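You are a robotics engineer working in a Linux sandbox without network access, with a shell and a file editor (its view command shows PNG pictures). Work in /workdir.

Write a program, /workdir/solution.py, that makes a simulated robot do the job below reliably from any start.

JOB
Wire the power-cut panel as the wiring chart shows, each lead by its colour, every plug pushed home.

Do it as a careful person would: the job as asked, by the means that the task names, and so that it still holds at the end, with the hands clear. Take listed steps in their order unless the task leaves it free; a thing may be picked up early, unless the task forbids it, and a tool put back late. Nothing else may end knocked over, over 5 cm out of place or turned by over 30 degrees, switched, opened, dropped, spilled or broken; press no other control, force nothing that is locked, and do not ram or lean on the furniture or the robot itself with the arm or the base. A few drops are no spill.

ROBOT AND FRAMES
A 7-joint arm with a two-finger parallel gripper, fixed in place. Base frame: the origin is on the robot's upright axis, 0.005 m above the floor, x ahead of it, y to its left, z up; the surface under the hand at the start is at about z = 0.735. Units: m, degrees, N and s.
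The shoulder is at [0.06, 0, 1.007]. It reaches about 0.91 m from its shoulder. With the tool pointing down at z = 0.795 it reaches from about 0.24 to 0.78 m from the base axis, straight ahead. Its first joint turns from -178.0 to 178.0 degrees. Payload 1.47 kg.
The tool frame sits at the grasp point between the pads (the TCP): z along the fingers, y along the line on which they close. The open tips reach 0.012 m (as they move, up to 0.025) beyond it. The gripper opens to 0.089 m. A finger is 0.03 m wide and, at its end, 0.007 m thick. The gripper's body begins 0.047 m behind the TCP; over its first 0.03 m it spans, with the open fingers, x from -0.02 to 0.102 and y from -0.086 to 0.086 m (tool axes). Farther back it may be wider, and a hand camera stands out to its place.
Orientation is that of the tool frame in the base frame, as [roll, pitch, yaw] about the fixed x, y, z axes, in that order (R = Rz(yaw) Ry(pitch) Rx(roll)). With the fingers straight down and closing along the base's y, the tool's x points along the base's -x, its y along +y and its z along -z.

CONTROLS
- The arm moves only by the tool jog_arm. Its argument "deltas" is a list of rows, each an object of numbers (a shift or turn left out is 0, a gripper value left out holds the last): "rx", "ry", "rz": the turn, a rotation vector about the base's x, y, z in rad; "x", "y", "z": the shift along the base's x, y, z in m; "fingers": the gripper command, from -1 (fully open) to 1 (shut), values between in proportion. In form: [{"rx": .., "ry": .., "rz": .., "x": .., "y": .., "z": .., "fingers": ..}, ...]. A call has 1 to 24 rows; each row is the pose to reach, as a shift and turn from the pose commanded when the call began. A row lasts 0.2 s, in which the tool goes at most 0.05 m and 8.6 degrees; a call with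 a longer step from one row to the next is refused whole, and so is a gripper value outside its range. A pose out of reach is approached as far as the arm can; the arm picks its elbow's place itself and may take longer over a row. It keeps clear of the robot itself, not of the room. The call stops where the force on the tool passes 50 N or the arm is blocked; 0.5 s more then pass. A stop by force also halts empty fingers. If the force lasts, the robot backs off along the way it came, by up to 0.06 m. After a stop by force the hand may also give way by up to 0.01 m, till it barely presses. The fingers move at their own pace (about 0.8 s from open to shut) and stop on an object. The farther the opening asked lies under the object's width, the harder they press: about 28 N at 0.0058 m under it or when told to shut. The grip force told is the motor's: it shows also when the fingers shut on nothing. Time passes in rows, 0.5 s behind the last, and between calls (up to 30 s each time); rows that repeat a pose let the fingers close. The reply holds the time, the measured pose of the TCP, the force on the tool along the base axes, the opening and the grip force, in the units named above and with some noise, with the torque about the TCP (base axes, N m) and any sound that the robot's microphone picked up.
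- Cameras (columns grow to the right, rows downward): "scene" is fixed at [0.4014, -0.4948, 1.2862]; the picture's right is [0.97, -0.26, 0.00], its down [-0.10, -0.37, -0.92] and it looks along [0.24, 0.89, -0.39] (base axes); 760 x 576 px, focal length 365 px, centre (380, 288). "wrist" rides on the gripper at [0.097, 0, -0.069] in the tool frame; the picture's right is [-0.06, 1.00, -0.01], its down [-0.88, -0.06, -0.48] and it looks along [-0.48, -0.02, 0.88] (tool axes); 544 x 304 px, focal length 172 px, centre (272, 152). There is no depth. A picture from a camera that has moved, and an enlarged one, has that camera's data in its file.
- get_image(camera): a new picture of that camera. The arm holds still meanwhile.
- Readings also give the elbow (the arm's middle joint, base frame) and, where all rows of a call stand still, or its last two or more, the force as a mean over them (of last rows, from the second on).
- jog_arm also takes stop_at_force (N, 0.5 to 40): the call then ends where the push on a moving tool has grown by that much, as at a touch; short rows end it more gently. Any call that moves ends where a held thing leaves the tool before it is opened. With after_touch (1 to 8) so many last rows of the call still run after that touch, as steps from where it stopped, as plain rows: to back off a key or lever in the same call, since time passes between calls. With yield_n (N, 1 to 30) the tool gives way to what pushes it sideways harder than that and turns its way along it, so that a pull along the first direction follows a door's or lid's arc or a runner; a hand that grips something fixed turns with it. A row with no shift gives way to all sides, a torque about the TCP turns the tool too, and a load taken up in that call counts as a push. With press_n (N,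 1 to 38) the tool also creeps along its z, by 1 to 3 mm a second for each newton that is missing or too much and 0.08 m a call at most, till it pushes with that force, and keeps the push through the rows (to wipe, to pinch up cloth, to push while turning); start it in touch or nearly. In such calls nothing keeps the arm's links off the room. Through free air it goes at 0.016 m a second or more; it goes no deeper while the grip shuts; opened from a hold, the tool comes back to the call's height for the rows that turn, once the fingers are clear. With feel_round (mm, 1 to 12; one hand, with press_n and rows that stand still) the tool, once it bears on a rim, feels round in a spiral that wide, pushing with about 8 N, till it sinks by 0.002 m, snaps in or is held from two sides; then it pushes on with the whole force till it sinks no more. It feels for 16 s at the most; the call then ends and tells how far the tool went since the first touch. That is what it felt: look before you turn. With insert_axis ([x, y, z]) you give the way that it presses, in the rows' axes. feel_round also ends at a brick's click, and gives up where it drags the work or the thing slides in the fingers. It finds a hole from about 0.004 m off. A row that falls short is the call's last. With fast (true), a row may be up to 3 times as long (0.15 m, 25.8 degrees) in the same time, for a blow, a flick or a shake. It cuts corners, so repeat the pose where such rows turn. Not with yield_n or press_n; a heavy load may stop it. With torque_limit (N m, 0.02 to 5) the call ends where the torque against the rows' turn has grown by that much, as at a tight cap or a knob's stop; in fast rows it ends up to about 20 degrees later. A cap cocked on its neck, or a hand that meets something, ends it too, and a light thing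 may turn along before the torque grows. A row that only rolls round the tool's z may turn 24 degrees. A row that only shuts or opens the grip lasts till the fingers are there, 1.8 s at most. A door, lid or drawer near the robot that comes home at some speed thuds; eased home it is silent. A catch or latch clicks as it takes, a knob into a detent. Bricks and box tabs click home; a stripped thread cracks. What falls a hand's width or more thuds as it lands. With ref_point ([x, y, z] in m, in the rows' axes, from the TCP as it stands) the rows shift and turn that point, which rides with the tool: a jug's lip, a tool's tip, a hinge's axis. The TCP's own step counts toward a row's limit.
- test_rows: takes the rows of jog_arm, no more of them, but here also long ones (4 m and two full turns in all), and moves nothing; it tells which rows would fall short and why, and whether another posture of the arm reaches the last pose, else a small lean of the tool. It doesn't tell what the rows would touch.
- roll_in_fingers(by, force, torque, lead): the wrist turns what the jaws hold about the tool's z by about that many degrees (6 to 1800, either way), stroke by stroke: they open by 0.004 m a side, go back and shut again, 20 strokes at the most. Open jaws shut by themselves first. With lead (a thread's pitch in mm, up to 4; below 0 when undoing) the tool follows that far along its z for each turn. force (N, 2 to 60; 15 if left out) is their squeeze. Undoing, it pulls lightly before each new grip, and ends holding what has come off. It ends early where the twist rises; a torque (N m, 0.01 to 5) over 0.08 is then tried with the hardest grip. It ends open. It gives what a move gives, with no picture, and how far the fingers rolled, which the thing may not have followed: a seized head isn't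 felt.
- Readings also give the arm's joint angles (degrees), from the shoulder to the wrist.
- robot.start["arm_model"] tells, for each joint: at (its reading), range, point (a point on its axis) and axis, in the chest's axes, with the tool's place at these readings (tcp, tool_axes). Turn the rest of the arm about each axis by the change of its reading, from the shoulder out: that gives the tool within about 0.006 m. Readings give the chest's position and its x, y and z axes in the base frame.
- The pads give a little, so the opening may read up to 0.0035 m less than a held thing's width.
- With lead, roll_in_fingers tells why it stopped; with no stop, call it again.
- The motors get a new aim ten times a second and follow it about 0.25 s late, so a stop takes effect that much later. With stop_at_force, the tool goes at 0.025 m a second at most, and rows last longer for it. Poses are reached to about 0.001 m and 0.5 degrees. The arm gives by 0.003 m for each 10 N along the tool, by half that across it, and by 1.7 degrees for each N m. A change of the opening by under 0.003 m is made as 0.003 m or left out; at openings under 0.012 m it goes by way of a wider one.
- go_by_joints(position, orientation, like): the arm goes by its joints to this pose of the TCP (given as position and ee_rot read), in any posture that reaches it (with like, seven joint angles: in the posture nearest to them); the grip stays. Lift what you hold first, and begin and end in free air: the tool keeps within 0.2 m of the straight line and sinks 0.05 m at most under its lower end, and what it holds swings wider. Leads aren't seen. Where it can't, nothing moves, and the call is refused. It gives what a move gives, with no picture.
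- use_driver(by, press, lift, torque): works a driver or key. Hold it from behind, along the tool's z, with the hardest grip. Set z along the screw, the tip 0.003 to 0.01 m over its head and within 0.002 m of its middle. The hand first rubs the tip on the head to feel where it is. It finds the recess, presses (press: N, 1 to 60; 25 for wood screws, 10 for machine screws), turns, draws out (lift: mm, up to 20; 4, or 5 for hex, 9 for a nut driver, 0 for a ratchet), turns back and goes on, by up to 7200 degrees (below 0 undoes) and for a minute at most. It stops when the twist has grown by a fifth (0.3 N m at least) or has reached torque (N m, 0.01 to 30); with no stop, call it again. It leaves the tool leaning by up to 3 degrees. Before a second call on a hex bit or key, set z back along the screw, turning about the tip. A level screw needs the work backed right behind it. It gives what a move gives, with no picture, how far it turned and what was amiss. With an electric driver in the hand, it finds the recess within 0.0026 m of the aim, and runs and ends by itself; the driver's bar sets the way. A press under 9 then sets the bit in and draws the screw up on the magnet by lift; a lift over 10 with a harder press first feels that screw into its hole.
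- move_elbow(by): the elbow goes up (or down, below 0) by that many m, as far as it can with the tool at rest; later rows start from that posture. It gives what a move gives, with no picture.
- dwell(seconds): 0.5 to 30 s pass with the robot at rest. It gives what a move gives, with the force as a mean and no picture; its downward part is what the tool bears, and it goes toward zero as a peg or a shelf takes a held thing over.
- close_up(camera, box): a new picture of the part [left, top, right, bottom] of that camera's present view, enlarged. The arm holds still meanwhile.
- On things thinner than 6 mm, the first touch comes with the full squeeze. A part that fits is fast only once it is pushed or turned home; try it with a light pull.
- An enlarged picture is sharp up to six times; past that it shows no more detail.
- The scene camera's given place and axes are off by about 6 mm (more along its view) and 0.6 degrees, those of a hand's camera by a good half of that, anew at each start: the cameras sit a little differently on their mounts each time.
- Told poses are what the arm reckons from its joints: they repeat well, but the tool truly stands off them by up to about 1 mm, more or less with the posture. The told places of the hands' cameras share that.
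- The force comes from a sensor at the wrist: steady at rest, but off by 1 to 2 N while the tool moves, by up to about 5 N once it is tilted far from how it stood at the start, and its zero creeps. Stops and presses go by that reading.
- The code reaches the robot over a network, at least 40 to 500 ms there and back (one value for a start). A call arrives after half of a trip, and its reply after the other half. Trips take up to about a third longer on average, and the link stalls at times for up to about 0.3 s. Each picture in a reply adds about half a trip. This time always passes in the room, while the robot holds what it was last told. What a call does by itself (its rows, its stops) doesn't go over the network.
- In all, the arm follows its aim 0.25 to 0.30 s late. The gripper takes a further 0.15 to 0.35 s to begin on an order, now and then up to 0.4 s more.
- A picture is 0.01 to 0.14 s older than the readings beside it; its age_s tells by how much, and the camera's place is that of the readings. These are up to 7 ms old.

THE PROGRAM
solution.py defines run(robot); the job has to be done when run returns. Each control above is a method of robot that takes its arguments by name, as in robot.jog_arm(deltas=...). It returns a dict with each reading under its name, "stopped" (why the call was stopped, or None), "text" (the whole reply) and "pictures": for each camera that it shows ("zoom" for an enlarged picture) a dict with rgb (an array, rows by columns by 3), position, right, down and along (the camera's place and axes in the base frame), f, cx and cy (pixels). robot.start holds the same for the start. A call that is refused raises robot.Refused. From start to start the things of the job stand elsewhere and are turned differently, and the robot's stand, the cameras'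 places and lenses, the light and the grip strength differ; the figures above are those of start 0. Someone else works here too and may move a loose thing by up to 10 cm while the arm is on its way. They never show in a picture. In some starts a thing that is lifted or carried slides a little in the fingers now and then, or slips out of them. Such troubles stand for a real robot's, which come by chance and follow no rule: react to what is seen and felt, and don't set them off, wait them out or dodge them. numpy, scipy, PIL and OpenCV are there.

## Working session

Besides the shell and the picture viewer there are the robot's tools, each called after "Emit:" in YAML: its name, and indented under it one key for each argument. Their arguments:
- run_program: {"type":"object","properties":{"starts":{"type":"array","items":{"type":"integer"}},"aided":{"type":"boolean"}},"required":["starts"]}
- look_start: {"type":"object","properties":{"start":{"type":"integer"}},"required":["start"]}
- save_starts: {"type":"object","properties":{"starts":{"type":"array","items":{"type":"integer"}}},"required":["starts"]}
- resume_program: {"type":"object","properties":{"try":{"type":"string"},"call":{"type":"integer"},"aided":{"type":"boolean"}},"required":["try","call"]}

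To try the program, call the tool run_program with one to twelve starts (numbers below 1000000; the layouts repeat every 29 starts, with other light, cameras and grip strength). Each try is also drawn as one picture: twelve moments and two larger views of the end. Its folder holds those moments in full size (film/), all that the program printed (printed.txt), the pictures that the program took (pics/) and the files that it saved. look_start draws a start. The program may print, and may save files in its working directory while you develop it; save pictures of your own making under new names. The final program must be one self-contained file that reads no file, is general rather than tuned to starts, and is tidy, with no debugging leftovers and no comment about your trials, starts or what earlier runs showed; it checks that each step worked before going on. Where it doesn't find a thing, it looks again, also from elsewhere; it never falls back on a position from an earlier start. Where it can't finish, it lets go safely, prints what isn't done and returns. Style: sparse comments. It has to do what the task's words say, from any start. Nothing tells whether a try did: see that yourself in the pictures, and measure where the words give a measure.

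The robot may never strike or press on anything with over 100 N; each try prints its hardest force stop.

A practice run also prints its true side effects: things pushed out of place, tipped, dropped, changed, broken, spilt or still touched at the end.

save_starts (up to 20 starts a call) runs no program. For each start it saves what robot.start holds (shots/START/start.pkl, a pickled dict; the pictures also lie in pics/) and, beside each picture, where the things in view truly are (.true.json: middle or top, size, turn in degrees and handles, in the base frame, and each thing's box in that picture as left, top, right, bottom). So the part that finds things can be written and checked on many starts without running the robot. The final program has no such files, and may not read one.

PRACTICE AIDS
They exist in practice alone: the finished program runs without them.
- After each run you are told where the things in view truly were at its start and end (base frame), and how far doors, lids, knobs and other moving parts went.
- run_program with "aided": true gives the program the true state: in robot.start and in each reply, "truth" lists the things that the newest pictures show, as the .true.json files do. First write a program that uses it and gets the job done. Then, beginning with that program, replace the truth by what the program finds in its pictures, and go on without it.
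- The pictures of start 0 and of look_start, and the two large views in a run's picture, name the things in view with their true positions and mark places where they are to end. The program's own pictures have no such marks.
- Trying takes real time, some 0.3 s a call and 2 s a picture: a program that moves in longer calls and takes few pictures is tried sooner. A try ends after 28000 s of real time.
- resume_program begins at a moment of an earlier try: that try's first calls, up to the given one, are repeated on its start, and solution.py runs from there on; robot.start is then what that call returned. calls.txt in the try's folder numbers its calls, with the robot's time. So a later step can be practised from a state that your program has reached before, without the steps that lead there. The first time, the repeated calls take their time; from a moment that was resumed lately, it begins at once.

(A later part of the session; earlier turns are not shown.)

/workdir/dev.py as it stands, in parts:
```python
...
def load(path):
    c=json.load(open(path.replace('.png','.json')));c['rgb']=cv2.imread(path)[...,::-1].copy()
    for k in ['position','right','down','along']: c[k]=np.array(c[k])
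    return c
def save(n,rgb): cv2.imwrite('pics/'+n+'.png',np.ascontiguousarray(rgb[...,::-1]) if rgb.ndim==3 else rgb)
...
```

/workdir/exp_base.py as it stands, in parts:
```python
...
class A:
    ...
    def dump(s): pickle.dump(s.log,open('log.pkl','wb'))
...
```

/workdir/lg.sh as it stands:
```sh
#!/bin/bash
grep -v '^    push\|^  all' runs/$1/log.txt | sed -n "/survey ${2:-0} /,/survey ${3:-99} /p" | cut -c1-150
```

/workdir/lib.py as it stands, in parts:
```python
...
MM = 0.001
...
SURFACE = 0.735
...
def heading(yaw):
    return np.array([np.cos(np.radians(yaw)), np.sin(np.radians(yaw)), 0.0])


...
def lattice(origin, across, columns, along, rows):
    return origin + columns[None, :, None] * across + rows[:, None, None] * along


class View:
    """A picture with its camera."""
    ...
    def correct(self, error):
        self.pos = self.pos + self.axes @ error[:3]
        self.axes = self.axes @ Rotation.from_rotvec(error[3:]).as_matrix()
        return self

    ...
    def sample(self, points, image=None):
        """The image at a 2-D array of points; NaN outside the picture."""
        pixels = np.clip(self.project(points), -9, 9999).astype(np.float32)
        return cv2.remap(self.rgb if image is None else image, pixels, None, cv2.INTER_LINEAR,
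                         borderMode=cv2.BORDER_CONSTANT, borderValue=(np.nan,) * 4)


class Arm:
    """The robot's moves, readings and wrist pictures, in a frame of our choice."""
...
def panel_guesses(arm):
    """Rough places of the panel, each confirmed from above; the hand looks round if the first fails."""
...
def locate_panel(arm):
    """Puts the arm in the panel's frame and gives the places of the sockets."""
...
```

Emit:
run_program:
  starts: [18,19,20,21,22,23,24,25,26,27,28]
  aided: false

```text
start 18: the program ran to its end; ended at 900 s after 424 calls; force stops 0; side effects: none; picture: runs/023_start18/film.png
truly, at the start (base frame, m): red lead middle [0.406, 0.201, 0.736]; red plug middle [0.242, 0.383, 0.739], turned 75.0 degrees; red plug middle [0.5, -0.044, 0.739], turned -162.0 degrees; black lead middle [0.408, 0.323, 0.736]; black plug middle [0.346, 0.47, 0.739], turned 16.0 degrees; black plug middle [0.498, 0.191, 0.739], turned -149.0 degrees; yellow lead middle [0.373, 0.333, 0.736]; yellow plug middle [0.285, 0.448, 0.74], turned 53.0 degrees; yellow plug middle [0.436, 0.195, 0.74], turned -152.0 degrees; blue lead middle [0.464, 0.093, 0.736]; blue plug middle [0.238, 0.313, 0.74], turned 51.0 degrees; blue plug middle [0.66, -0.151, 0.74], turned -160.0 degrees; white lead middle [0.658, -0.067, 0.736]; white plug middle [0.569, 0.03, 0.738], turned 53.0 degrees; white plug middle [0.688, -0.192, 0.739], turned 168.0 degrees; green lead middle [0.649, -0.024, 0.737]
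truly, at the end (base frame, m): red lead middle [0.321, 0.305, 0.746]; red plug middle [0.314, 0.507, 0.767], turned -53.0 degrees; red plug middle [0.51, 0.237, 0.767], turned -54.0 degrees; black lead middle [0.435, 0.198, 0.751]; black plug middle [0.466, 0.297, 0.768], turned -54.0 degrees; black plug middle [0.536, 0.202, 0.767], turned -54.0 degrees; yellow lead middle [0.303, 0.382, 0.754]; yellow plug middle [0.345, 0.468, 0.767], turned -54.0 degrees; yellow plug middle [0.392, 0.402, 0.767], turned -54.0 degrees; blue lead middle [0.463, 0.088, 0.745]; blue plug middle [0.442, 0.333, 0.767], turned -54.0 degrees; blue plug middle [0.696, -0.017, 0.767], turned -54.0 degrees; white lead middle [0.572, 0.036, 0.757]; white plug middle [0.586, 0.132, 0.767], turned -54.0 degrees; white plug middle [0.662, 0.028, 0.767], turned -54.0 degrees; green lead middle [0.654, -0.054, 0.744]
All leads are wired as the chart shows, and every plug is home.
1 2 3 4 5 blaL~ 6 whiR~ 7 8 9 10 11

start 19: the program ran to its end; ended at 78 s after 44 calls; force stops 0; side effects: none; picture: runs/023_start19/film.png
truly, at the start (base frame, m): red lead middle [0.423, 0.223, 0.745]; red plug middle [0.233, 0.379, 0.747], turned 76.0 degrees; red plug middle [0.584, 0.021, 0.747], turned -130.0 degrees; black lead middle [0.454, 0.291, 0.745]; black plug middle [0.38, 0.435, 0.748], turned 27.0 degrees; black plug middle [0.537, 0.153, 0.747], turned -155.0 degrees; yellow lead middle [0.374, 0.411, 0.744]; yellow plug middle [0.265, 0.509, 0.748], turned 71.0 degrees; yellow plug middle [0.495, 0.328, 0.748], turned -124.0 degrees; blue lead middle [0.578, 0.071, 0.745]; blue plug middle [0.336, 0.278, 0.748], turned 49.0 degrees; blue plug middle [0.82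, -0.136, 0.748], turned -131.0 degrees; white lead middle [0.752, 0.022, 0.747]; white plug middle [0.644, 0.078, 0.746], turned 75.0 degrees; white plug middle [0.82, -0.085, 0.748], turned -137.0 degrees; green lead middle [0.737, 0.067, 0.745]
truly, at the end (base frame, m): red lead middle [0.423, 0.223, 0.745]; red plug middle [0.233, 0.379, 0.747], turned 76.0 degrees; red plug middle [0.584, 0.021, 0.747], turned -130.0 degrees; black lead middle [0.454, 0.291, 0.745]; black plug middle [0.38, 0.435, 0.748], turned 27.0 degrees; black plug middle [0.537, 0.153, 0.747], turned -155.0 degrees; yellow lead middle [0.374, 0.411, 0.744]; yellow plug middle [0.265, 0.509, 0.748], turned 71.0 degrees; yellow plug middle [0.495, 0.328, 0.748], turned -124.0 degrees; blue lead middle [0.578, 0.071, 0.745]; blue plug middle [0.336, 0.278, 0.748], turned 49.0 degrees; blue plug middle [0.82, -0.136, 0.748], turned -131.0 degrees; white lead middle [0.752, 0.022, 0.747]; white plug middle [0.644, 0.078, 0.746], turned 75.0 degrees; white plug middle [0.82, -0.085, 0.748], turned -137.0 degrees; green lead middle [0.737, 0.067, 0.745]
Stopped, as the table is not where it was seen. Not plugged in: terminal POWER, battery 9 V, router POWER, battery 12 V, terminal LAN, router WAN, router LAN 2, phone LAN, battery USB, phone POWER, battery LIGHT.

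start 20: the program ran to its end; ended at 1078 s after 481 calls; force stops 1, the hardest at 50 N; side effects: none; picture: runs/023_start20/film.png
truly, at the start (base frame, m): red lead middle [0.58, 0.206, 0.752]; red plug middle [0.402, 0.393, 0.755], turned 60.0 degrees; red plug middle [0.739, 0.01, 0.755], turned -147.0 degrees; black lead middle [0.394, 0.352, 0.752]; black plug middle [0.52, 0.256, 0.755], turned -118.0 degrees; yellow lead middle [0.341, 0.359, 0.752]; yellow plug middle [0.228, 0.461, 0.756], turned 52.0 degrees; yellow plug middle [0.454, 0.255, 0.756], turned -129.0 degrees; blue lead middle [0.479, 0.16, 0.752]; blue plug middle [0.268, 0.398, 0.756], turned 45.0 degrees; blue plug middle [0.686, -0.082, 0.756], turned -140.0 degrees; white lead middle [0.718, -0.01, 0.752]; white plug middle [0.618, 0.083, 0.754], turned 47.0 degrees; white plug middle [0.819, -0.103, 0.755], turned -133.0 degrees; green lead middle [0.69, 0.016, 0.755]; green plug middle [0.557, 0.164, 0.755], turned 38.0 degrees
truly, at the end (base frame, m): red lead middle [0.356, 0.334, 0.762]; red plug middle [0.543, 0.277, 0.783], turned -52.0 degrees; black lead middle [0.463, 0.244, 0.767]; black plug middle [0.497, 0.336, 0.783], turned -52.0 degrees; black plug middle [0.569, 0.243, 0.783], turned -53.0 degrees; yellow lead middle [0.328, 0.419, 0.767]; yellow plug middle [0.369, 0.502, 0.783], turned -52.0 degrees; yellow plug middle [0.419, 0.438, 0.783], turned -52.0 degrees; blue lead middle [0.505, 0.123, 0.761]; blue plug middle [0.472, 0.371, 0.783], turned -52.0 degrees; blue plug middle [0.738, 0.031, 0.783], turned -52.0 degrees; white lead middle [0.613, 0.078, 0.774]; white plug middle [0.623, 0.176, 0.783], turned -52.0 degrees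; white plug middle [0.702, 0.074, 0.783], turned -52.0 degrees; green lead middle [0.689, -0.008, 0.761]; green plug middle [0.649, 0.142, 0.783], turned -52.0 degrees
All leads are wired as the chart shows, and every plug is home.
1 2 3 4 5 6 redR~ redR~ redR~ 7 whiR whiR~ 8 9 10 11

start 21: the program ran to its end; ended at 1093 s after 578 calls; force stops 1, the hardest at 51 N; side effects: none; picture: runs/023_start21/film.png
truly, at the start (base frame, m): red lead middle [0.561, 0.118, 0.744]; red plug middle [0.379, 0.31, 0.745], turned -24.0 degrees; red plug middle [0.712, -0.101, 0.745], turned 133.0 degrees; black lead middle [0.459, 0.312, 0.742]; black plug middle [0.34, 0.412, 0.745], turned 40.0 degrees; black plug middle [0.604, 0.251, 0.745], turned -119.0 degrees; yellow lead middle [0.381, 0.345, 0.742]; yellow plug middle [0.263, 0.441, 0.746], turned 56.0 degrees; yellow plug middle [0.49, 0.236, 0.746], turned -136.0 degrees; blue lead middle [0.559, 0.097, 0.742]; blue plug middle [0.341, 0.312, 0.746], turned 68.0 degrees; blue plug middle [0.772, -0.114, 0.747], turned -148.0 degrees; white lead middle [0.795, -0.054, 0.742]; white plug middle [0.705, 0.041, 0.744], turned 30.0 degrees; white plug middle [0.882, -0.154, 0.745], turned -123.0 degrees; green lead middle [0.766, 0.057, 0.743]
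truly, at the end (base frame, m): red lead middle [0.393, 0.312, 0.755]; red plug middle [0.365, 0.515, 0.773], turned -141.0 degrees; red plug middle [0.588, 0.267, 0.773], turned 24.0 degrees; black lead middle [0.513, 0.225, 0.757]; black plug middle [0.538, 0.323, 0.774], turned -48.0 degrees; black plug middle [0.616, 0.235, 0.773], turned -48.0 degrees; yellow lead middle [0.367, 0.392, 0.76]; yellow plug middle [0.4, 0.48, 0.773], turned -49.0 degrees; yellow plug middle [0.454, 0.419, 0.774], turned -48.0 degrees; blue lead middle [0.571, 0.107, 0.751]; blue plug middle [0.511, 0.356, 0.773], turned -48.0 degrees; blue plug middle [0.798, 0.034, 0.774], turned -49.0 degrees; white lead middle [0.688, 0.12, 0.774]; white plug middle [0.674, 0.17, 0.774], turned -49.0 degrees; white plug middle [0.76, 0.074, 0.773], turned -8.0 degrees; green lead middle [0.743, 0.001, 0.748]
All leads are wired as the chart shows, and every plug is home.
1 2 3 blaR~ 4 5 6 blaL~ whiLmmmmmmmp 7 8 whiL whiLmmmsp 9 10 11

start 22: the program ran to its end; ended at 2156 s after 1024 calls; force stops 0; side effects: none; picture: runs/023_start22/film.png
truly, at the start (base frame, m): red lead middle [0.482, 0.175, 0.747]; red plug middle [0.355, 0.41, 0.751], turned 26.0 degrees; red plug middle [0.614, -0.057, 0.75], turned -150.0 degrees; black lead middle [0.344, 0.403, 0.747]; black plug middle [0.248, 0.533, 0.75], turned 37.0 degrees; black plug middle [0.441, 0.274, 0.75], turned -146.0 degrees; yellow lead middle [0.283, 0.363, 0.747]; yellow plug middle [0.212, 0.497, 0.751], turned 37.0 degrees; yellow plug middle [0.383, 0.253, 0.751], turned -121.0 degrees; blue lead middle [0.353, 0.188, 0.747]; blue plug middle [0.187, 0.435, 0.751], turned 20.0 degrees; blue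 plug middle [0.554, -0.011, 0.751], turned -165.0 degrees; white lead middle [0.565, 0.049, 0.75]; white plug middle [0.455, 0.125, 0.75], turned 65.0 degrees; white plug middle [0.657, -0.052, 0.75], turned -142.0 degrees; green lead middle [0.62, 0.04, 0.748]
truly, at the end (base frame, m): red lead middle [0.271, 0.359, 0.756]; red plug middle [0.248, 0.565, 0.778], turned -50.0 degrees; red plug middle [0.46, 0.307, 0.778], turned -51.0 degrees; black lead middle [0.385, 0.265, 0.764]; black plug middle [0.412, 0.365, 0.778], turned -50.0 degrees; black plug middle [0.487, 0.274, 0.778], turned -50.0 degrees; yellow lead middle [0.257, 0.433, 0.762]; yellow plug middle [0.281, 0.528, 0.778], turned -50.0 degrees; yellow plug middle [0.332, 0.465, 0.778], turned -50.0 degrees; blue lead middle [0.43, 0.15, 0.756]; blue plug middle [0.386, 0.4, 0.778], turned -50.0 degrees; blue plug middle [0.661, 0.066, 0.778], turned -51.0 degrees; white lead middle [0.508, 0.07, 0.766]; white plug middle [0.44, 0.113, 0.753], turned 92.0 degrees; white plug middle [0.624, 0.108, 0.778], turned -129.0 degrees; green lead middle [0.612, 0.034, 0.755]
Stopped, as it took too many tries. Not plugged in: battery USB.
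1 blaL~ 2 3 4 5 6 whiLr whiLr whiL~ whiLr blaL~ 7 8 9 10 whiLr whiL~ whiLr whiLr whiLr whiLr whiLr whiL~ whiLr whiLr whiLr whiLr whiLr whiLr whiLr whiLr whiLr whiLr whiLr whiLr whiLr whiL~ whiLr whiLr

start 23: the program ran to its end; ended at 917 s after 454 calls; force stops 0; side effects: none; picture: runs/023_start23/film.png
truly, at the start (base frame, m): red lead middle [0.388, 0.18, 0.735]; red plug middle [0.539, -0.033, 0.739], turned -136.0 degrees; black lead middle [0.425, 0.263, 0.737]; black plug middle [0.376, 0.406, 0.739], turned 32.0 degrees; black plug middle [0.495, 0.149, 0.74], turned -122.0 degrees; yellow lead middle [0.327, 0.348, 0.736]; yellow plug middle [0.216, 0.454, 0.739], turned 45.0 degrees; yellow plug middle [0.44, 0.244, 0.74], turned -131.0 degrees; blue lead middle [0.456, 0.132, 0.736]; blue plug middle [0.27, 0.351, 0.74], turned -3.0 degrees; blue plug middle [0.671, -0.09, 0.739], turned -123.0 degrees; white lead middle [0.719, -0.058, 0.736]; white plug middle [0.612, 0.025, 0.738], turned 51.0 degrees; white plug middle [0.84, -0.117, 0.739], turned -110.0 degrees; green lead middle [0.702, 0.028, 0.737]; green plug middle [0.548, 0.134, 0.739], turned 94.0 degrees
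truly, at the end (base frame, m): red lead middle [0.318, 0.303, 0.746]; red plug middle [0.514, 0.257, 0.766], turned -48.0 degrees; black lead middle [0.448, 0.211, 0.753]; black plug middle [0.462, 0.312, 0.767], turned -47.0 degrees; black plug middle [0.542, 0.225, 0.767], turned -47.0 degrees; yellow lead middle [0.293, 0.377, 0.754]; yellow plug middle [0.323, 0.468, 0.767], turned -48.0 degrees; yellow plug middle [0.378, 0.408, 0.767], turned -47.0 degrees; blue lead middle [0.488, 0.099, 0.744]; blue plug middle [0.435, 0.345, 0.767], turned -47.0 degrees; blue plug middle [0.727, 0.027, 0.767], turned -47.0 degrees; white lead middle [0.592, 0.068, 0.757]; white plug middle [0.601, 0.162, 0.767], turned -48.0 degrees; white plug middle [0.687, 0.066, 0.767], turned -47.0 degrees; green lead middle [0.687, -0.01, 0.742]; green plug middle [0.63, 0.13, 0.767], turned -48.0 degrees
All leads are wired as the chart shows, and every plug is home.
1 2 3 4 5 6 bluL~ greL~ 7 8 9 bluL~ 10 11

start 24: the program ran to its end; ended at 961 s after 485 calls; force stops 0; side effects: none; picture: runs/023_start24/film.png
truly, at the start (base frame, m): red lead middle [0.489, 0.349, 0.739]; red plug middle [0.327, 0.561, 0.743], turned 38.0 degrees; red plug middle [0.652, 0.138, 0.743], turned -142.0 degrees; black lead middle [0.465, 0.291, 0.74]; black plug middle [0.369, 0.418, 0.743], turned 46.0 degrees; black plug middle [0.53, 0.144, 0.743], turned -152.0 degrees; yellow lead middle [0.344, 0.372, 0.74]; yellow plug middle [0.23, 0.474, 0.743], turned 48.0 degrees; yellow plug middle [0.46, 0.27, 0.743], turned -132.0 degrees; blue lead middle [0.501, 0.138, 0.739]; blue plug middle [0.282, 0.37, 0.743], turned 43.0 degrees; blue plug middle [0.72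, -0.093, 0.743], turned -137.0 degrees; white lead middle [0.691, -0.005, 0.74]; white plug middle [0.598, 0.095, 0.742], turned 39.0 degrees; white plug middle [0.785, -0.103, 0.743], turned -145.0 degrees; green lead middle [0.725, 0.045, 0.744]
truly, at the end (base frame, m): red lead middle [0.369, 0.35, 0.749]; red plug middle [0.349, 0.554, 0.771], turned -51.0 degrees; red plug middle [0.559, 0.294, 0.771], turned -51.0 degrees; black lead middle [0.482, 0.253, 0.758]; black plug middle [0.511, 0.353, 0.771], turned -52.0 degrees; black plug middle [0.585, 0.26, 0.771], turned -51.0 degrees; yellow lead middle [0.344, 0.43, 0.759]; yellow plug middle [0.382, 0.517, 0.771], turned -51.0 degrees; yellow plug middle [0.432, 0.453, 0.771], turned -51.0 degrees; blue lead middle [0.521, 0.164, 0.75]; blue plug middle [0.486, 0.387, 0.771], turned -51.0 degrees; blue plug middle [0.756, 0.05, 0.771], turned -52.0 degrees; white lead middle [0.624, 0.107, 0.757]; white plug middle [0.639, 0.193, 0.771], turned -51.0 degrees; white plug middle [0.72, 0.093, 0.771], turned -51.0 degrees; green lead middle [0.704, 0.026, 0.746]
All leads are wired as the chart shows, and every plug is home.
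1 2 redL~ 3 yelR~ 4 5 6 redR~ 7 whiR~ 8 9 greL~ 10 11

start 25: the program ran to its end; ended at 708 s after 401 calls; force stops 0; side effects: none; picture: runs/023_start25/film.png
truly, at the start (base frame, m): red lead middle [0.348, 0.292, 0.739]; red plug middle [0.143, 0.433, 0.742], turned 42.0 degrees; red plug middle [0.58, 0.208, 0.742], turned -91.0 degrees; black lead middle [0.38, 0.408, 0.74]; black plug middle [0.233, 0.435, 0.742], turned 87.0 degrees; black plug middle [0.48, 0.3, 0.742], turned -167.0 degrees; yellow lead middle [0.316, 0.471, 0.739]; yellow plug middle [0.185, 0.507, 0.742], turned 76.0 degrees; yellow plug middle [0.399, 0.359, 0.742], turned -164.0 degrees; blue lead middle [0.53, 0.198, 0.738]; blue plug middle [0.264, 0.338, 0.743], turned 75.0 degrees; blue plug middle [0.802, 0.072, 0.742], turned -123.0 degrees; white lead middle [0.728, 0.145, 0.739]; white plug middle [0.595, 0.172, 0.741], turned 84.0 degrees; white plug middle [0.861, 0.124, 0.742], turned -87.0 degrees; green lead middle [0.708, 0.206, 0.74]
truly, at the end (base frame, m): red lead middle [0.288, 0.39, 0.749]; red plug middle [0.202, 0.578, 0.77], turned -33.0 degrees; red plug middle [0.48, 0.392, 0.77], turned -34.0 degrees; black lead middle [0.425, 0.328, 0.755]; black plug middle [0.417, 0.434, 0.769], turned -34.0 degrees; black plug middle [0.516, 0.369, 0.77], turned -34.0 degrees; yellow lead middle [0.243, 0.455, 0.754]; yellow plug middle [0.244, 0.552, 0.77], turned -34.0 degrees; yellow plug middle [0.312, 0.507, 0.77], turned -33.0 degrees; blue lead middle [0.505, 0.231, 0.746]; blue plug middle [0.383, 0.46, 0.77], turned -33.0 degrees; blue plug middle [0.743, 0.221, 0.77], turned -34.0 degrees; white lead middle [0.602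, 0.229, 0.759]; white plug middle [0.588, 0.321, 0.77], turned -34.0 degrees; white plug middle [0.695, 0.25, 0.77], turned -33.0 degrees; green lead middle [0.71, 0.17, 0.746]
All leads are wired as the chart shows, and every plug is home.
1 2 3 4 5 yelR~ 6 7 8 9 10 11

start 26: the program ran to its end; ended at 837 s after 424 calls; force stops 0; side effects: none; picture: runs/023_start26/film.png
truly, at the start (base frame, m): red lead middle [0.329, 0.268, 0.744]; red plug middle [0.094, 0.381, 0.748], turned 69.0 degrees; red plug middle [0.54, 0.109, 0.748], turned -124.0 degrees; black lead middle [0.297, 0.394, 0.745]; black plug middle [0.183, 0.498, 0.748], turned 37.0 degrees; black plug middle [0.418, 0.309, 0.748], turned -134.0 degrees; yellow lead middle [0.245, 0.355, 0.745]; yellow plug middle [0.109, 0.42, 0.748], turned 47.0 degrees; yellow plug middle [0.386, 0.296, 0.748], turned -118.0 degrees; blue lead middle [0.518, 0.126, 0.744]; blue plug middle [0.26, 0.274, 0.748], turned 94.0 degrees; blue plug middle [0.759, -0.045, 0.748], turned -156.0 degrees; white lead middle [0.659, 0.088, 0.745]; white plug middle [0.585, 0.195, 0.747], turned 18.0 degrees; white plug middle [0.772, 0.018, 0.748], turned -119.0 degrees; green lead middle [0.67, 0.146, 0.746]
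truly, at the end (base frame, m): red lead middle [0.237, 0.358, 0.755]; red plug middle [0.169, 0.552, 0.776], turned -37.0 degrees; red plug middle [0.435, 0.35, 0.776], turned -37.0 degrees; black lead middle [0.385, 0.289, 0.759]; black plug middle [0.375, 0.395, 0.776], turned -37.0 degrees; black plug middle [0.469, 0.324, 0.776], turned -37.0 degrees; yellow lead middle [0.196, 0.428, 0.762]; yellow plug middle [0.209, 0.523, 0.776], turned -38.0 degrees; yellow plug middle [0.274, 0.474, 0.776], turned -36.0 degrees; blue lead middle [0.435, 0.196, 0.753]; blue plug middle [0.342, 0.422, 0.776], turned -36.0 degrees; blue plug middle [0.686, 0.161, 0.776], turned -37.0 degrees; white lead middle [0.548, 0.176, 0.768]; white plug middle [0.537, 0.272, 0.776], turned -37.0 degrees; white plug middle [0.639, 0.193, 0.776], turned -37.0 degrees; green lead middle [0.657, 0.116, 0.752]
All leads are wired as the chart shows, and every plug is home.
greL~ 1 2 3 4 5 6 7 8 9 whiL~ 10 11

start 27: the program ran to its end; ended at 823 s after 464 calls; force stops 0; side effects: none; picture: runs/023_start27/film.png
truly, at the start (base frame, m): red lead middle [0.387, 0.196, 0.744]; red plug middle [0.343, 0.445, 0.747], turned 9.0 degrees; red plug middle [0.525, -0.018, 0.747], turned -148.0 degrees; black lead middle [0.416, 0.325, 0.744]; black plug middle [0.378, 0.478, 0.747], turned 2.0 degrees; black plug middle [0.504, 0.193, 0.747], turned -140.0 degrees; yellow lead middle [0.416, 0.392, 0.744]; yellow plug middle [0.319, 0.504, 0.748], turned 56.0 degrees; yellow plug middle [0.506, 0.269, 0.747], turned -144.0 degrees; blue lead middle [0.441, 0.179, 0.743]; blue plug middle [0.274, 0.45, 0.747], turned 32.0 degrees; blue plug middle [0.608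, -0.092, 0.747], turned -148.0 degrees; white lead middle [0.659, -0.08, 0.744]; white plug middle [0.596, 0.011, 0.746], turned 67.0 degrees; white plug middle [0.614, -0.194, 0.747], turned 138.0 degrees; green lead middle [0.669, 0.021, 0.745]
truly, at the end (base frame, m): red lead middle [0.357, 0.347, 0.754]; red plug middle [0.364, 0.555, 0.775], turned -60.0 degrees; red plug middle [0.531, 0.266, 0.775], turned -60.0 degrees; black lead middle [0.451, 0.238, 0.76]; black plug middle [0.494, 0.331, 0.775], turned -60.0 degrees; black plug middle [0.553, 0.229, 0.775], turned -60.0 degrees; yellow lead middle [0.339, 0.441, 0.762]; yellow plug middle [0.391, 0.513, 0.775], turned -60.0 degrees; yellow plug middle [0.432, 0.443, 0.775], turned -60.0 degrees; blue lead middle [0.473, 0.123, 0.754]; blue plug middle [0.474, 0.369, 0.775], turned -60.0 degrees; blue plug middle [0.691, -0.005, 0.775], turned -60.0 degrees; white lead middle [0.567, 0.072, 0.761]; white plug middle [0.596, 0.154, 0.775], turned -60.0 degrees; white plug middle [0.661, 0.043, 0.775], turned -60.0 degrees; green lead middle [0.635, -0.031, 0.751]
All leads are wired as the chart shows, and every plug is home.
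greL~ 1 whiR~ 2 3 4 greL~ 5 yelR~ 6 7 8 9 10 11

start 28: the program ran to its end; ended at 916 s after 431 calls; force stops 0; side effects: none; picture: runs/023_start28/film.png
truly, at the start (base frame, m): red lead middle [0.401, 0.27, 0.737]; red plug middle [0.216, 0.461, 0.741], turned 48.0 degrees; red plug middle [0.549, 0.051, 0.741], turned -158.0 degrees; black lead middle [0.397, 0.317, 0.737]; black plug middle [0.305, 0.444, 0.741], turned 21.0 degrees; black plug middle [0.528, 0.228, 0.741], turned -124.0 degrees; yellow lead middle [0.351, 0.472, 0.737]; yellow plug middle [0.252, 0.59, 0.741], turned 40.0 degrees; yellow plug middle [0.451, 0.356, 0.741], turned -140.0 degrees; blue lead middle [0.465, 0.09, 0.737]; blue plug middle [0.272, 0.344, 0.741], turned 37.0 degrees; blue plug middle [0.658, -0.163, 0.741], turned -143.0 degrees; white lead middle [0.658, -0.036, 0.739]; white plug middle [0.565, 0.057, 0.74], turned 29.0 degrees; white plug middle [0.778, -0.094, 0.742], turned -120.0 degrees; green lead middle [0.663, -0.006, 0.74]
truly, at the end (base frame, m): red lead middle [0.313, 0.368, 0.748]; red plug middle [0.502, 0.307, 0.769], turned -53.0 degrees; black lead middle [0.428, 0.267, 0.754]; black plug middle [0.457, 0.367, 0.769], turned -53.0 degrees; black plug middle [0.528, 0.273, 0.769], turned -53.0 degrees; yellow lead middle [0.291, 0.448, 0.757]; yellow plug middle [0.38, 0.47, 0.769], turned -53.0 degrees; blue lead middle [0.472, 0.146, 0.745]; blue plug middle [0.432, 0.402, 0.769], turned -53.0 degrees; blue plug middle [0.694, 0.059, 0.769], turned -53.0 degrees; white lead middle [0.569, 0.111, 0.753]; white plug middle [0.58, 0.205, 0.769], turned -53.0 degrees; white plug middle [0.659, 0.102, 0.769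], turned -52.0 degrees; green lead middle [0.647, 0.024, 0.748]; green plug middle [0.606, 0.17, 0.77], turned -53.0 degrees; rooibos sampler middle [0.832, -0.207, 0.744], turned 68.0 degrees
All leads are wired as the chart shows, and every plug is home.
1 2 3 blaL~ 4 5 6 7 8 9 greL~ 10 11
```

```bash
cd /workdir; cat runs/023_start19/log.txt | cut -c1-400; tail -5 runs/023_start19/calls.txt | cut -c1-250; for r in 18 20 21 22 23 24 25 26 27 28; do grep -m1 touch2 runs/023_start$r/log.txt; done; ./lg.sh 023_start20 6 13
```

```text
--- survey 0 call 39 whiR greL:1.1 whiL:0.7 yelL:0.3 blaR yelR:0.3 blaL:1.4 bluL redL redR:0.4 bluR
  all red12(14,-162,212;0.73) red12(514,-159,6;0.73) black12(73,-21,163;0.79) black12(383,-101,-19;0.85) yellow15(-55,-51,206;0.81) yellow15(230,-13,12;0.77) blue15(157,-158,184;0.72) blue15(787,-98,5;0.80) white17(515,-78,209;0.85) white12(753,-64,-1;0.83) green12(386,-37,196;0.79) {'red': 54, 'black': 33, 'yellow': 31, 'blue': 64, 'white': 28, 'green': 43} [58.5, -28.6, 2.4, 133.3, -3.4, 62.0, 1
40 63.0 s go_by_joints
41 65.4 s jog_arm
42 70.9 s jog_arm
43 73.2 s jog_arm
44 78.2 s jog_arm
      ! row 16: touch2 [376 -91 25] [-0.2 -0.2  0.3]
      ! row 15: touch2 [347 -83 26] [ 0.  -0.1  0.8]
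      ! row 18: touch2 [329 -165 25] [ 0.1 -0.1  1. ]
      ! row 15: touch2 [331 -165 26] [-0.2  0.1  0.9]
      ! row 13: touch2 [331 -46 27] [-0.3 -0.2  0.7]
      ! row 15: touch2 [355 -75 26] [-0.2  0.1  0.2]
      ! row 15: touch2 [329 -165 26] [-0.2  0.5  0.6]
      ! row 16: touch2 [377 -105 26] [ 0.  -0.2  0.3]
      ! row 16: touch2 [357 -113 25] [ 0.  -0.4  0.6]
      ! row 15: touch2 [330 -143 25] [0.  0.2 0.5]
--- survey 6 call 216 redR:3.0 whiR:0.4 bluR greL whiL
wire redR red12(456,-24,0;0.84) pinned 1.0
  clear 4.8 link 14 to [328 -104 26] -24 plug [456 -155 0]
  take [327 -43 26] [46 0 0] True dz 0.4 o 3.2 call 224
--- survey 7 call 239 redR:2.4 whiR:0.4 bluR greL whiL
wire redR red12(445,-40,40;0.78) pinned 1.0
  clear 2.0 link 6 to [391 -186 30] 39 plug [444 -141 0]
  take [390 -85 30] [39 28 0] True dz -0.7 o 3.2 call 247
--- survey 8 call 262 redR:0.8 whiR:0.4 whiL bluR greL
wire redR red12(437,-123,40;0.75) 
  clear 0.5 link 4 to [351 -177 26] 30 plug [383 -154 0]
  take [403 -147 26] [30 0 0] True dz -0.1 o 2.8 call 270
--- survey 9 call 285 redR whiR:0.4 whiL bluR greL
wire redR red12(395,-152,5;0.85) 
  take [388 -152 28] [6 8 0] True dz 0.1 o 12.0 call 291
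  press home 11 N lean 8.1
--- survey 10 call 313 whiR:0.4 whiL bluR greL
wire whiR white12(806,-31,10;0.81) 
      ! row 6: the force on the tool passed its limit at 50 N (the readings are from af [793 -33 79] [-3.7 -4.4  7.8]
--- survey 11 call 328 whiR:0.4 bluR whiL greL
wire whiR white12(806,-31,10;0.81) 
  clear 0.7 link 9 to [689 -64 26] -26 plug [773 -100 0]
  take [715 -49 26] [9 0 0] True dz -0.3 o 3.6 call 336
--- survey 12 call 351 whiR:0.3 whiL:1.2 bluR greL
wire whiR white12(783,-84,-22;0.82) 
  take [775 -82 28] [-23 8 0] True dz -0.1 o 12.0 call 357
  press home 12 N lean 7.5
--- survey 13 call 380 bluR greL whiL:0.3
```

```bash
cd /workdir && ./lg.sh 023_start21 7 15; python - <<'EOF'
import pickle,glob,numpy as np
np.set_printoptions(precision=1,suppress=True)
for f in sorted(glob.glob('runs/023*/data.pkl')):
    d=pickle.load(open(f,'rb')).get('frame')
    if d: print(f[14:16],np.array(d['error'])*1000,round(d['origin'][2],4))
EOF
```

```text
--- survey 7 call 241 blaL:3.9 bluL:1.1 whiL whiR:1.1 bluR
wire blaL black12(125,-115,178;0.70) pinned 1.0
  covered
  clear 0.8 link 4 to [267 -118 26] -32 plug [236 -92 0]
  take [167 -117 26] [3 0 0] True dz 0.2 o 3.2 call 249
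--- survey 8 call 264 whiL:0.6 whiR:0.9 blaL bluL:1.3 bluR
wire whiL white17(562,-74,178;0.00) 
  take [577 -75 28] [-10 8 0] True dz 0.8 o 17.1 call 270
  press missed 19 N lean 7.6
  press missed 17 N lean 7.8
  press missed 19 N lean 7.6
  press missed 13 N lean 7.2
  press missed 19 N lean 7.1
  press missed 17 N lean 8.2
  press missed 16 N lean 7.5
  put_down
  inspect whiL None
--- survey 9 call 331 blaL:0.3 bluL:1.2 whiL whiR:0.4 bluR
wire blaL black12(231,-98,135;0.85) 
  take [234 -103 28] [136 8 0] True dz -0.4 o 11.9 call 337
  press home 8 N lean 8.1
--- survey 10 call 359 bluL:1.2 whiL whiR:0.5 bluR
wire bluL blue15(129,-173,200;0.61) 
  take [133 -171 31] [199 8 0] True dz 0.2 o 15.1 call 365
  press home 15 N lean 8.2
--- survey 11 call 389 whiL whiR:0.4 bluR
wire whiL white17(464,-96,-63;0.75) 
      ! row 16: touch5 [460 -90 31] [-0.7  0.1  2.1]
  take [460 -91 28] [-62 8 0] True dz 2.7 o 17.7 call 395
      ! row 3: the force on the tool passed its limit at 51 N (the readings are from af [455 -93 37] [-1.2 -0.3  2. ]
  take [456 -94 31] [-62 8 12] True dz 5.7 o 2.9 call 400
--- survey 12 call 411 whiL whiR:0.5 bluR
wire whiL white17(453,-104,-68;0.75) 
  take [449 -98 28] [-65 8 0] True dz 2.2 o 17.1 call 417
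  press missed 15 N lean 8.3
  press missed 17 N lean 7.4
  press missed 16 N lean 7.2
  press stuck 36 N lean 1.0
      ! row 14: touch4 [464 -105 33] [-0.4  0.3  0.6]
  put_down
  inspect whiL None
--- survey 13 call 470 whiR bluR whiL:1.0
wire whiR white12(627,-81,-2;0.83) 
  take [619 -81 28] [-4 8 0] True dz -0.7 o 11.9 call 476
  press home 18 N lean 8.2
--- survey 14 call 500 bluR whiL
wire bluR blue15(725,-133,-8;0.83) 
  take [716 -132 32] [-8 14 0] True dz 0.0 o 14.8 call 506
  press home 17 N lean 17.5
--- survey 15 call 531 whiL
18 [  0.2   0.4   3.1  -3.1  -6.2 -10. ] 0.7333
20 [ 2.  -1.6  1.7 -4.4  0.5  3.9] 0.7496
21 [-1.4 -1.5  6.3 -3.5  0.9  7.5] 0.7394
22 [ 2.1  0.1  7.2 -3.1 -5.9 -3.3] 0.7441
23 [ 1.9 -1.8 -2.4  3.7 -0.6 -6. ] 0.7326
24 [ 1.6  1.2  4.2  1.5  0.3 -4.1] 0.7362
25 [-1.1  0.8  3.1  0.1  3.4 -2.3] 0.7359
26 [-0.3 -0.1 -0.1 -0.9  2.6 -4.3] 0.742
27 [-2.8  0.6  0.6  0.3 -1.1  0.9] 0.7413
28 [ 1.9 -3.8 -5.5  3.1 -0.5 -3. ] 0.7344
```

```bash
cd /workdir && cat dev.py | head -40; ls runs/023_start19/pics | tr '\n' ' ' | cut -c1-900; cat runs/023_start19/printed.txt | head -3 | cut -c1-200
```

```text
import json,pickle,numpy as np,cv2
from scipy.spatial.transform import Rotation as Ro
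np.set_printoptions(precision=4,suppress=True,linewidth=200)
def proj(c,P):
    d=np.asarray(P,float)-c['position']
    z=d@np.array(c['along'])
    return np.stack([c['cx']+c['f']*(d@np.array(c['right']))/z,c['cy']+c['f']*(d@np.array(c['down']))/z],-1),z
def ray(c,u,v):
    return np.array(c['along'])+np.array(c['right'])*(u-c['cx'])/c['f']+np.array(c['down'])*(v-c['cy'])/c['f']
def back(c,u,v,z):
    d=ray(c,u,v);p=np.array(c['position']);return p+d*(z-p[2])/d[2]
def ortho(c,o,ex,ey,w,h,res):
    X,Y=np.meshgrid(np.arange(w)*res,np.arange(h)*res)
    P=np.array(o)+X[...,None]*np.array(ex)+Y[...,None]*np.array(ey)
    uv,z=proj(c,P);uv[z<0.01]=-1e4
    uv=uv.astype(np.float32)-0.5
    return cv2.remap(np.ascontiguousarray(c['rgb']),uv[...,0],uv[...,1],cv2.INTER_CUBIC)
def start(i): return pickle.load(open(f'shots/{i}/start.pkl','rb'))
def truth(i):
    out=[]
    for cam in ['scene','wrist']:
        for t in json.load(open(f'shots/{i}/pics/000_{cam}.true.json'))['things']:
            if not any(t['name']==o['name'] and t['centre']==o['centre'] for o in out): out.append(t)
    return out
def load(path):
    c=json.load(open(path.replace('.png','.json')));c['rgb']=cv2.imread(path)[...,::-1].copy()
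    for k in ['position','right','down','along']: c[k]=np.array(c[k])
    return c
def save(n,rgb): cv2.imwrite('pics/'+n+'.png',np.ascontiguousarray(rgb[...,::-1]) if rgb.ndim==3 else rgb)
def grid(ims,n):
    ims=list(ims)
    while len(ims)%n: ims.append(ims[0]*0)
    return np.vstack([np.hstack(ims[i:i+n]) for i in range(0,len(ims),n)])
def hd(y): return np.array([np.cos(np.radians(y)),np.sin(np.radians(y)),0])
Z=np.array([0,0,1.])
def mkview(d):
    import lib
    v=lib.View.__new__(lib.View);v.__dict__.update(d);v.rgb=v.rgb.astype(np.float32);return v
def u8(a): return np.clip(np.nan_to_num(a),0,255).astype(np.uint8)

000_scene.json 000_scene.png 000_wrist.json 000_wrist.png 002_wrist.json 002_wrist.png 006_zoom.json 006_zoom.png 009_zoom.json 009_zoom.png 011_zoom.json 011_zoom.png 013_zoom.json 013_zoom.png 016_zoom.json 016_zoom.png 018_zoom.json 018_zoom.png 021_zoom.json 021_zoom.png 023_zoom.json 023_zoom.png 026_zoom.json 026_zoom.png 028_zoom.json 028_zoom.png 030_zoom.json 030_zoom.png 033_zoom.json 033_zoom.png 035_zoom.json 035_zoom.png 038_zoom.json 038_zoom.png 041_zoom.json 041_zoom.png 043_zoom.json 043_zoom.png 046_zoom.json 046_zoom.png 048_zoom.json 048_zoom.png 
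Stopped, as the table is not where it was seen. Not plugged in: terminal POWER, battery 9 V, router POWER, battery 12 V, terminal LAN, router WAN, router LAN 2, phone LAN, battery USB, phone POWER, ba
```

```bash
cd /workdir && cat > t22.py <<'EOF'
# replay locate_panel from a run's pictures
import dev,glob,sys,pickle,types,re
import lib
from lib import *
np.set_printoptions(precision=1)
class Rep:
    def __init__(s,run):
        s.pics=[dev.load(f) for f in sorted(glob.glob(f'runs/{run}/pics/*.png'))[:40]]
        s.robot=types.SimpleNamespace(start={'pictures':{'scene':s.pics[0]}});s.i=2
        s.origin,s.frame,s.camera_error=SURFACE*Z,np.eye(3),np.zeros(6)
    reframe=Arm.reframe
    def look(s,*a): s.i+=1; return View(s.pics[s.i-1]).correct(s.camera_error).reframe(s.origin,s.frame)
    def __getattr__(s,n): return lambda *a,**k:None
K={}
for n in ('calibrate','find_sockets'):
    def mk(f,n):
        def g(*a): K[n+'_in']=a; K[n]=f(*a); return K[n]
        return g
    setattr(lib,n,mk(getattr(lib,n),n))
if __name__=='__main__':
  for run in sys.argv[1:]:
    a=Rep(run);so=locate_panel(a)
    print(run,a.camera_error*1000,a.origin*1000,len(K['calibrate'][1]),len(K['find_sockets']))
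    print(np.array(list(K['find_sockets'].values())).T*1000)
    pp=K['calibrate'][1];top=np.median(pp[pp[:,0]<0.27,2]);print(top,np.percentile(pp[pp[:,2]>top-2*MM,1],[0,5,50])*1000)
EOF
python t22.py 023_start19 023_start22
```

```text
023_start19 [ 0.3 -1.5 -6.8  1.2 -2.3  3.8] [341.8 501.1 750.8] 1165 10
[[ 88.4 218.4 249.8 301.9 366.7 414.  459.5 512.9 555.2 700.7]
 [-15.5 -17.6 -16.7 -17.6 -13.6 -13.9 -11.8 -12.1 -19.8 -22. ]
 [ 49.7  47.8  46.8  46.9  37.5  37.   34.1  33.4  47.9  41.4]]
0.05821829780920215 [-124.4   -7.1   26.4]
023_start22 [ 2.1 -0.2  7.6 -3.1 -5.9 -3.3] [259.5 574.5 743.6] 690 13
[[ -0.9  49.4 130.2 173.2 215.5 258.4 333.5 376.1 419.2 462.1 505.3 591.  647.3]
 [-14.8 -15.5 -15.4 -15.2 -15.2 -15.2 -15.1 -14.7 -14.7 -14.6 -14.6 -14.5 -13.2]
 [ 42.4  43.1  43.5  43.2  43.3  43.4  43.7  43.2  43.5  43.4  43.6  43.7  42.3]]
0.06136346268772247 [-7.4 -6.   0.7]
```

```bash
cd /workdir && cat > /tmp/a.py <<'EOF'
from t22 import *
a=Rep('023_start19');o,y=next(panel_guesses(a));print(o*1000,y)
v=View(a.pics[2]).reframe(a.origin,a.frame)
im=dev.u8(v.sample(lattice(o+0.06*Z,heading(y),np.arange(-0.15,0.85,MM),heading(y+90),np.arange(0.2,-0.12,-MM))))
for x,yy,l,d in ((0.025, 0.04, 0.10, 0.07),(0.195, 0.05, 0.17, 0.09),(0.42, 0.05, 0.22, 0.10),(0.62, 0.05, 0.11, 0.09)):
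    cv2.rectangle(im,(int(150+1000*(x-l/2)),int(200-1000*(yy-d/2))),(int(150+1000*(x+l/2)),int(200-1000*(yy+d/2))),(0,255,0),1)
dev.save('m1',im)
EOF
PYTHONPATH=. python /tmp/a.py
```

```text
Traceback (most recent call last):
  File "/tmp/a.py", line 1, in <module>
    from t22 import *
  File "/workdir/t22.py", line 2, in <module>
    import dev,glob,sys,pickle,types,re
  File "/workdir/dev.py", line 1, in <module>
    import json,pickle,numpy as np,cv2
ModuleNotFoundError: No module named 'cv2'
```

View /workdir/pics/m1.png

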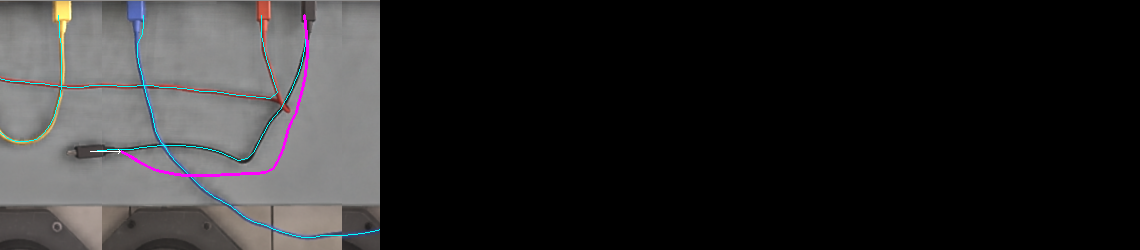

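```bash
cd /workdir && cp /tmp/a.py ta.py && python ta.py
```

```text
[326.4 538.1   0. ] -45.5
```

View /workdir/pics/m1.png

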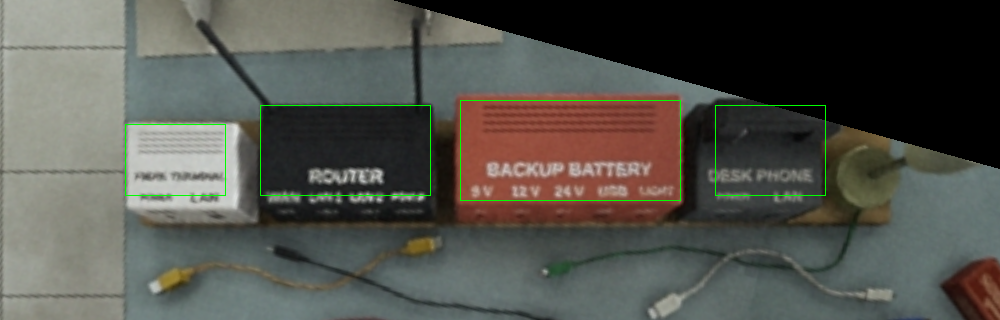

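```bash
cd /workdir && cat > ta.py <<'EOF'
from t22 import *
a=Rep('023_start19');so=locate_panel(a)
views,pp=K['find_sockets_in'];pickle.dump((views,pp),open('/tmp/v19.pkl','wb'))
top = np.median(pp[pp[:, 0] < 0.27, 2]);front = np.percentile(pp[pp[:, 2] > top - 2 * MM, 1], 5) - 8 * MM
for x in (0,.1,.3,.55): m=(pp[:,0]>x-.03)&(pp[:,0]<x+.12)&(pp[:,2]>0.04);print(m.sum(),np.median(pp[m,2])*1000,np.percentile(pp[m,1],5)*1000)
cell=0.7*MM
points = lattice(np.array([0, front, top - 0.0185]), X, np.arange(-0.06, 0.72, cell), -Z, np.arange(-0.016, 0.016, cell))
dev.save('m1',np.vstack([dev.u8(v.sample(points)) for v in views]))
EOF
python ta.py
```

```text
77 58.21418634535297 7.529148806122099
317 58.22454088776488 6.747637621116226
198 70.27531561785304 -105.36382129013056
234 58.228384815002975 -7.105522874981548
```

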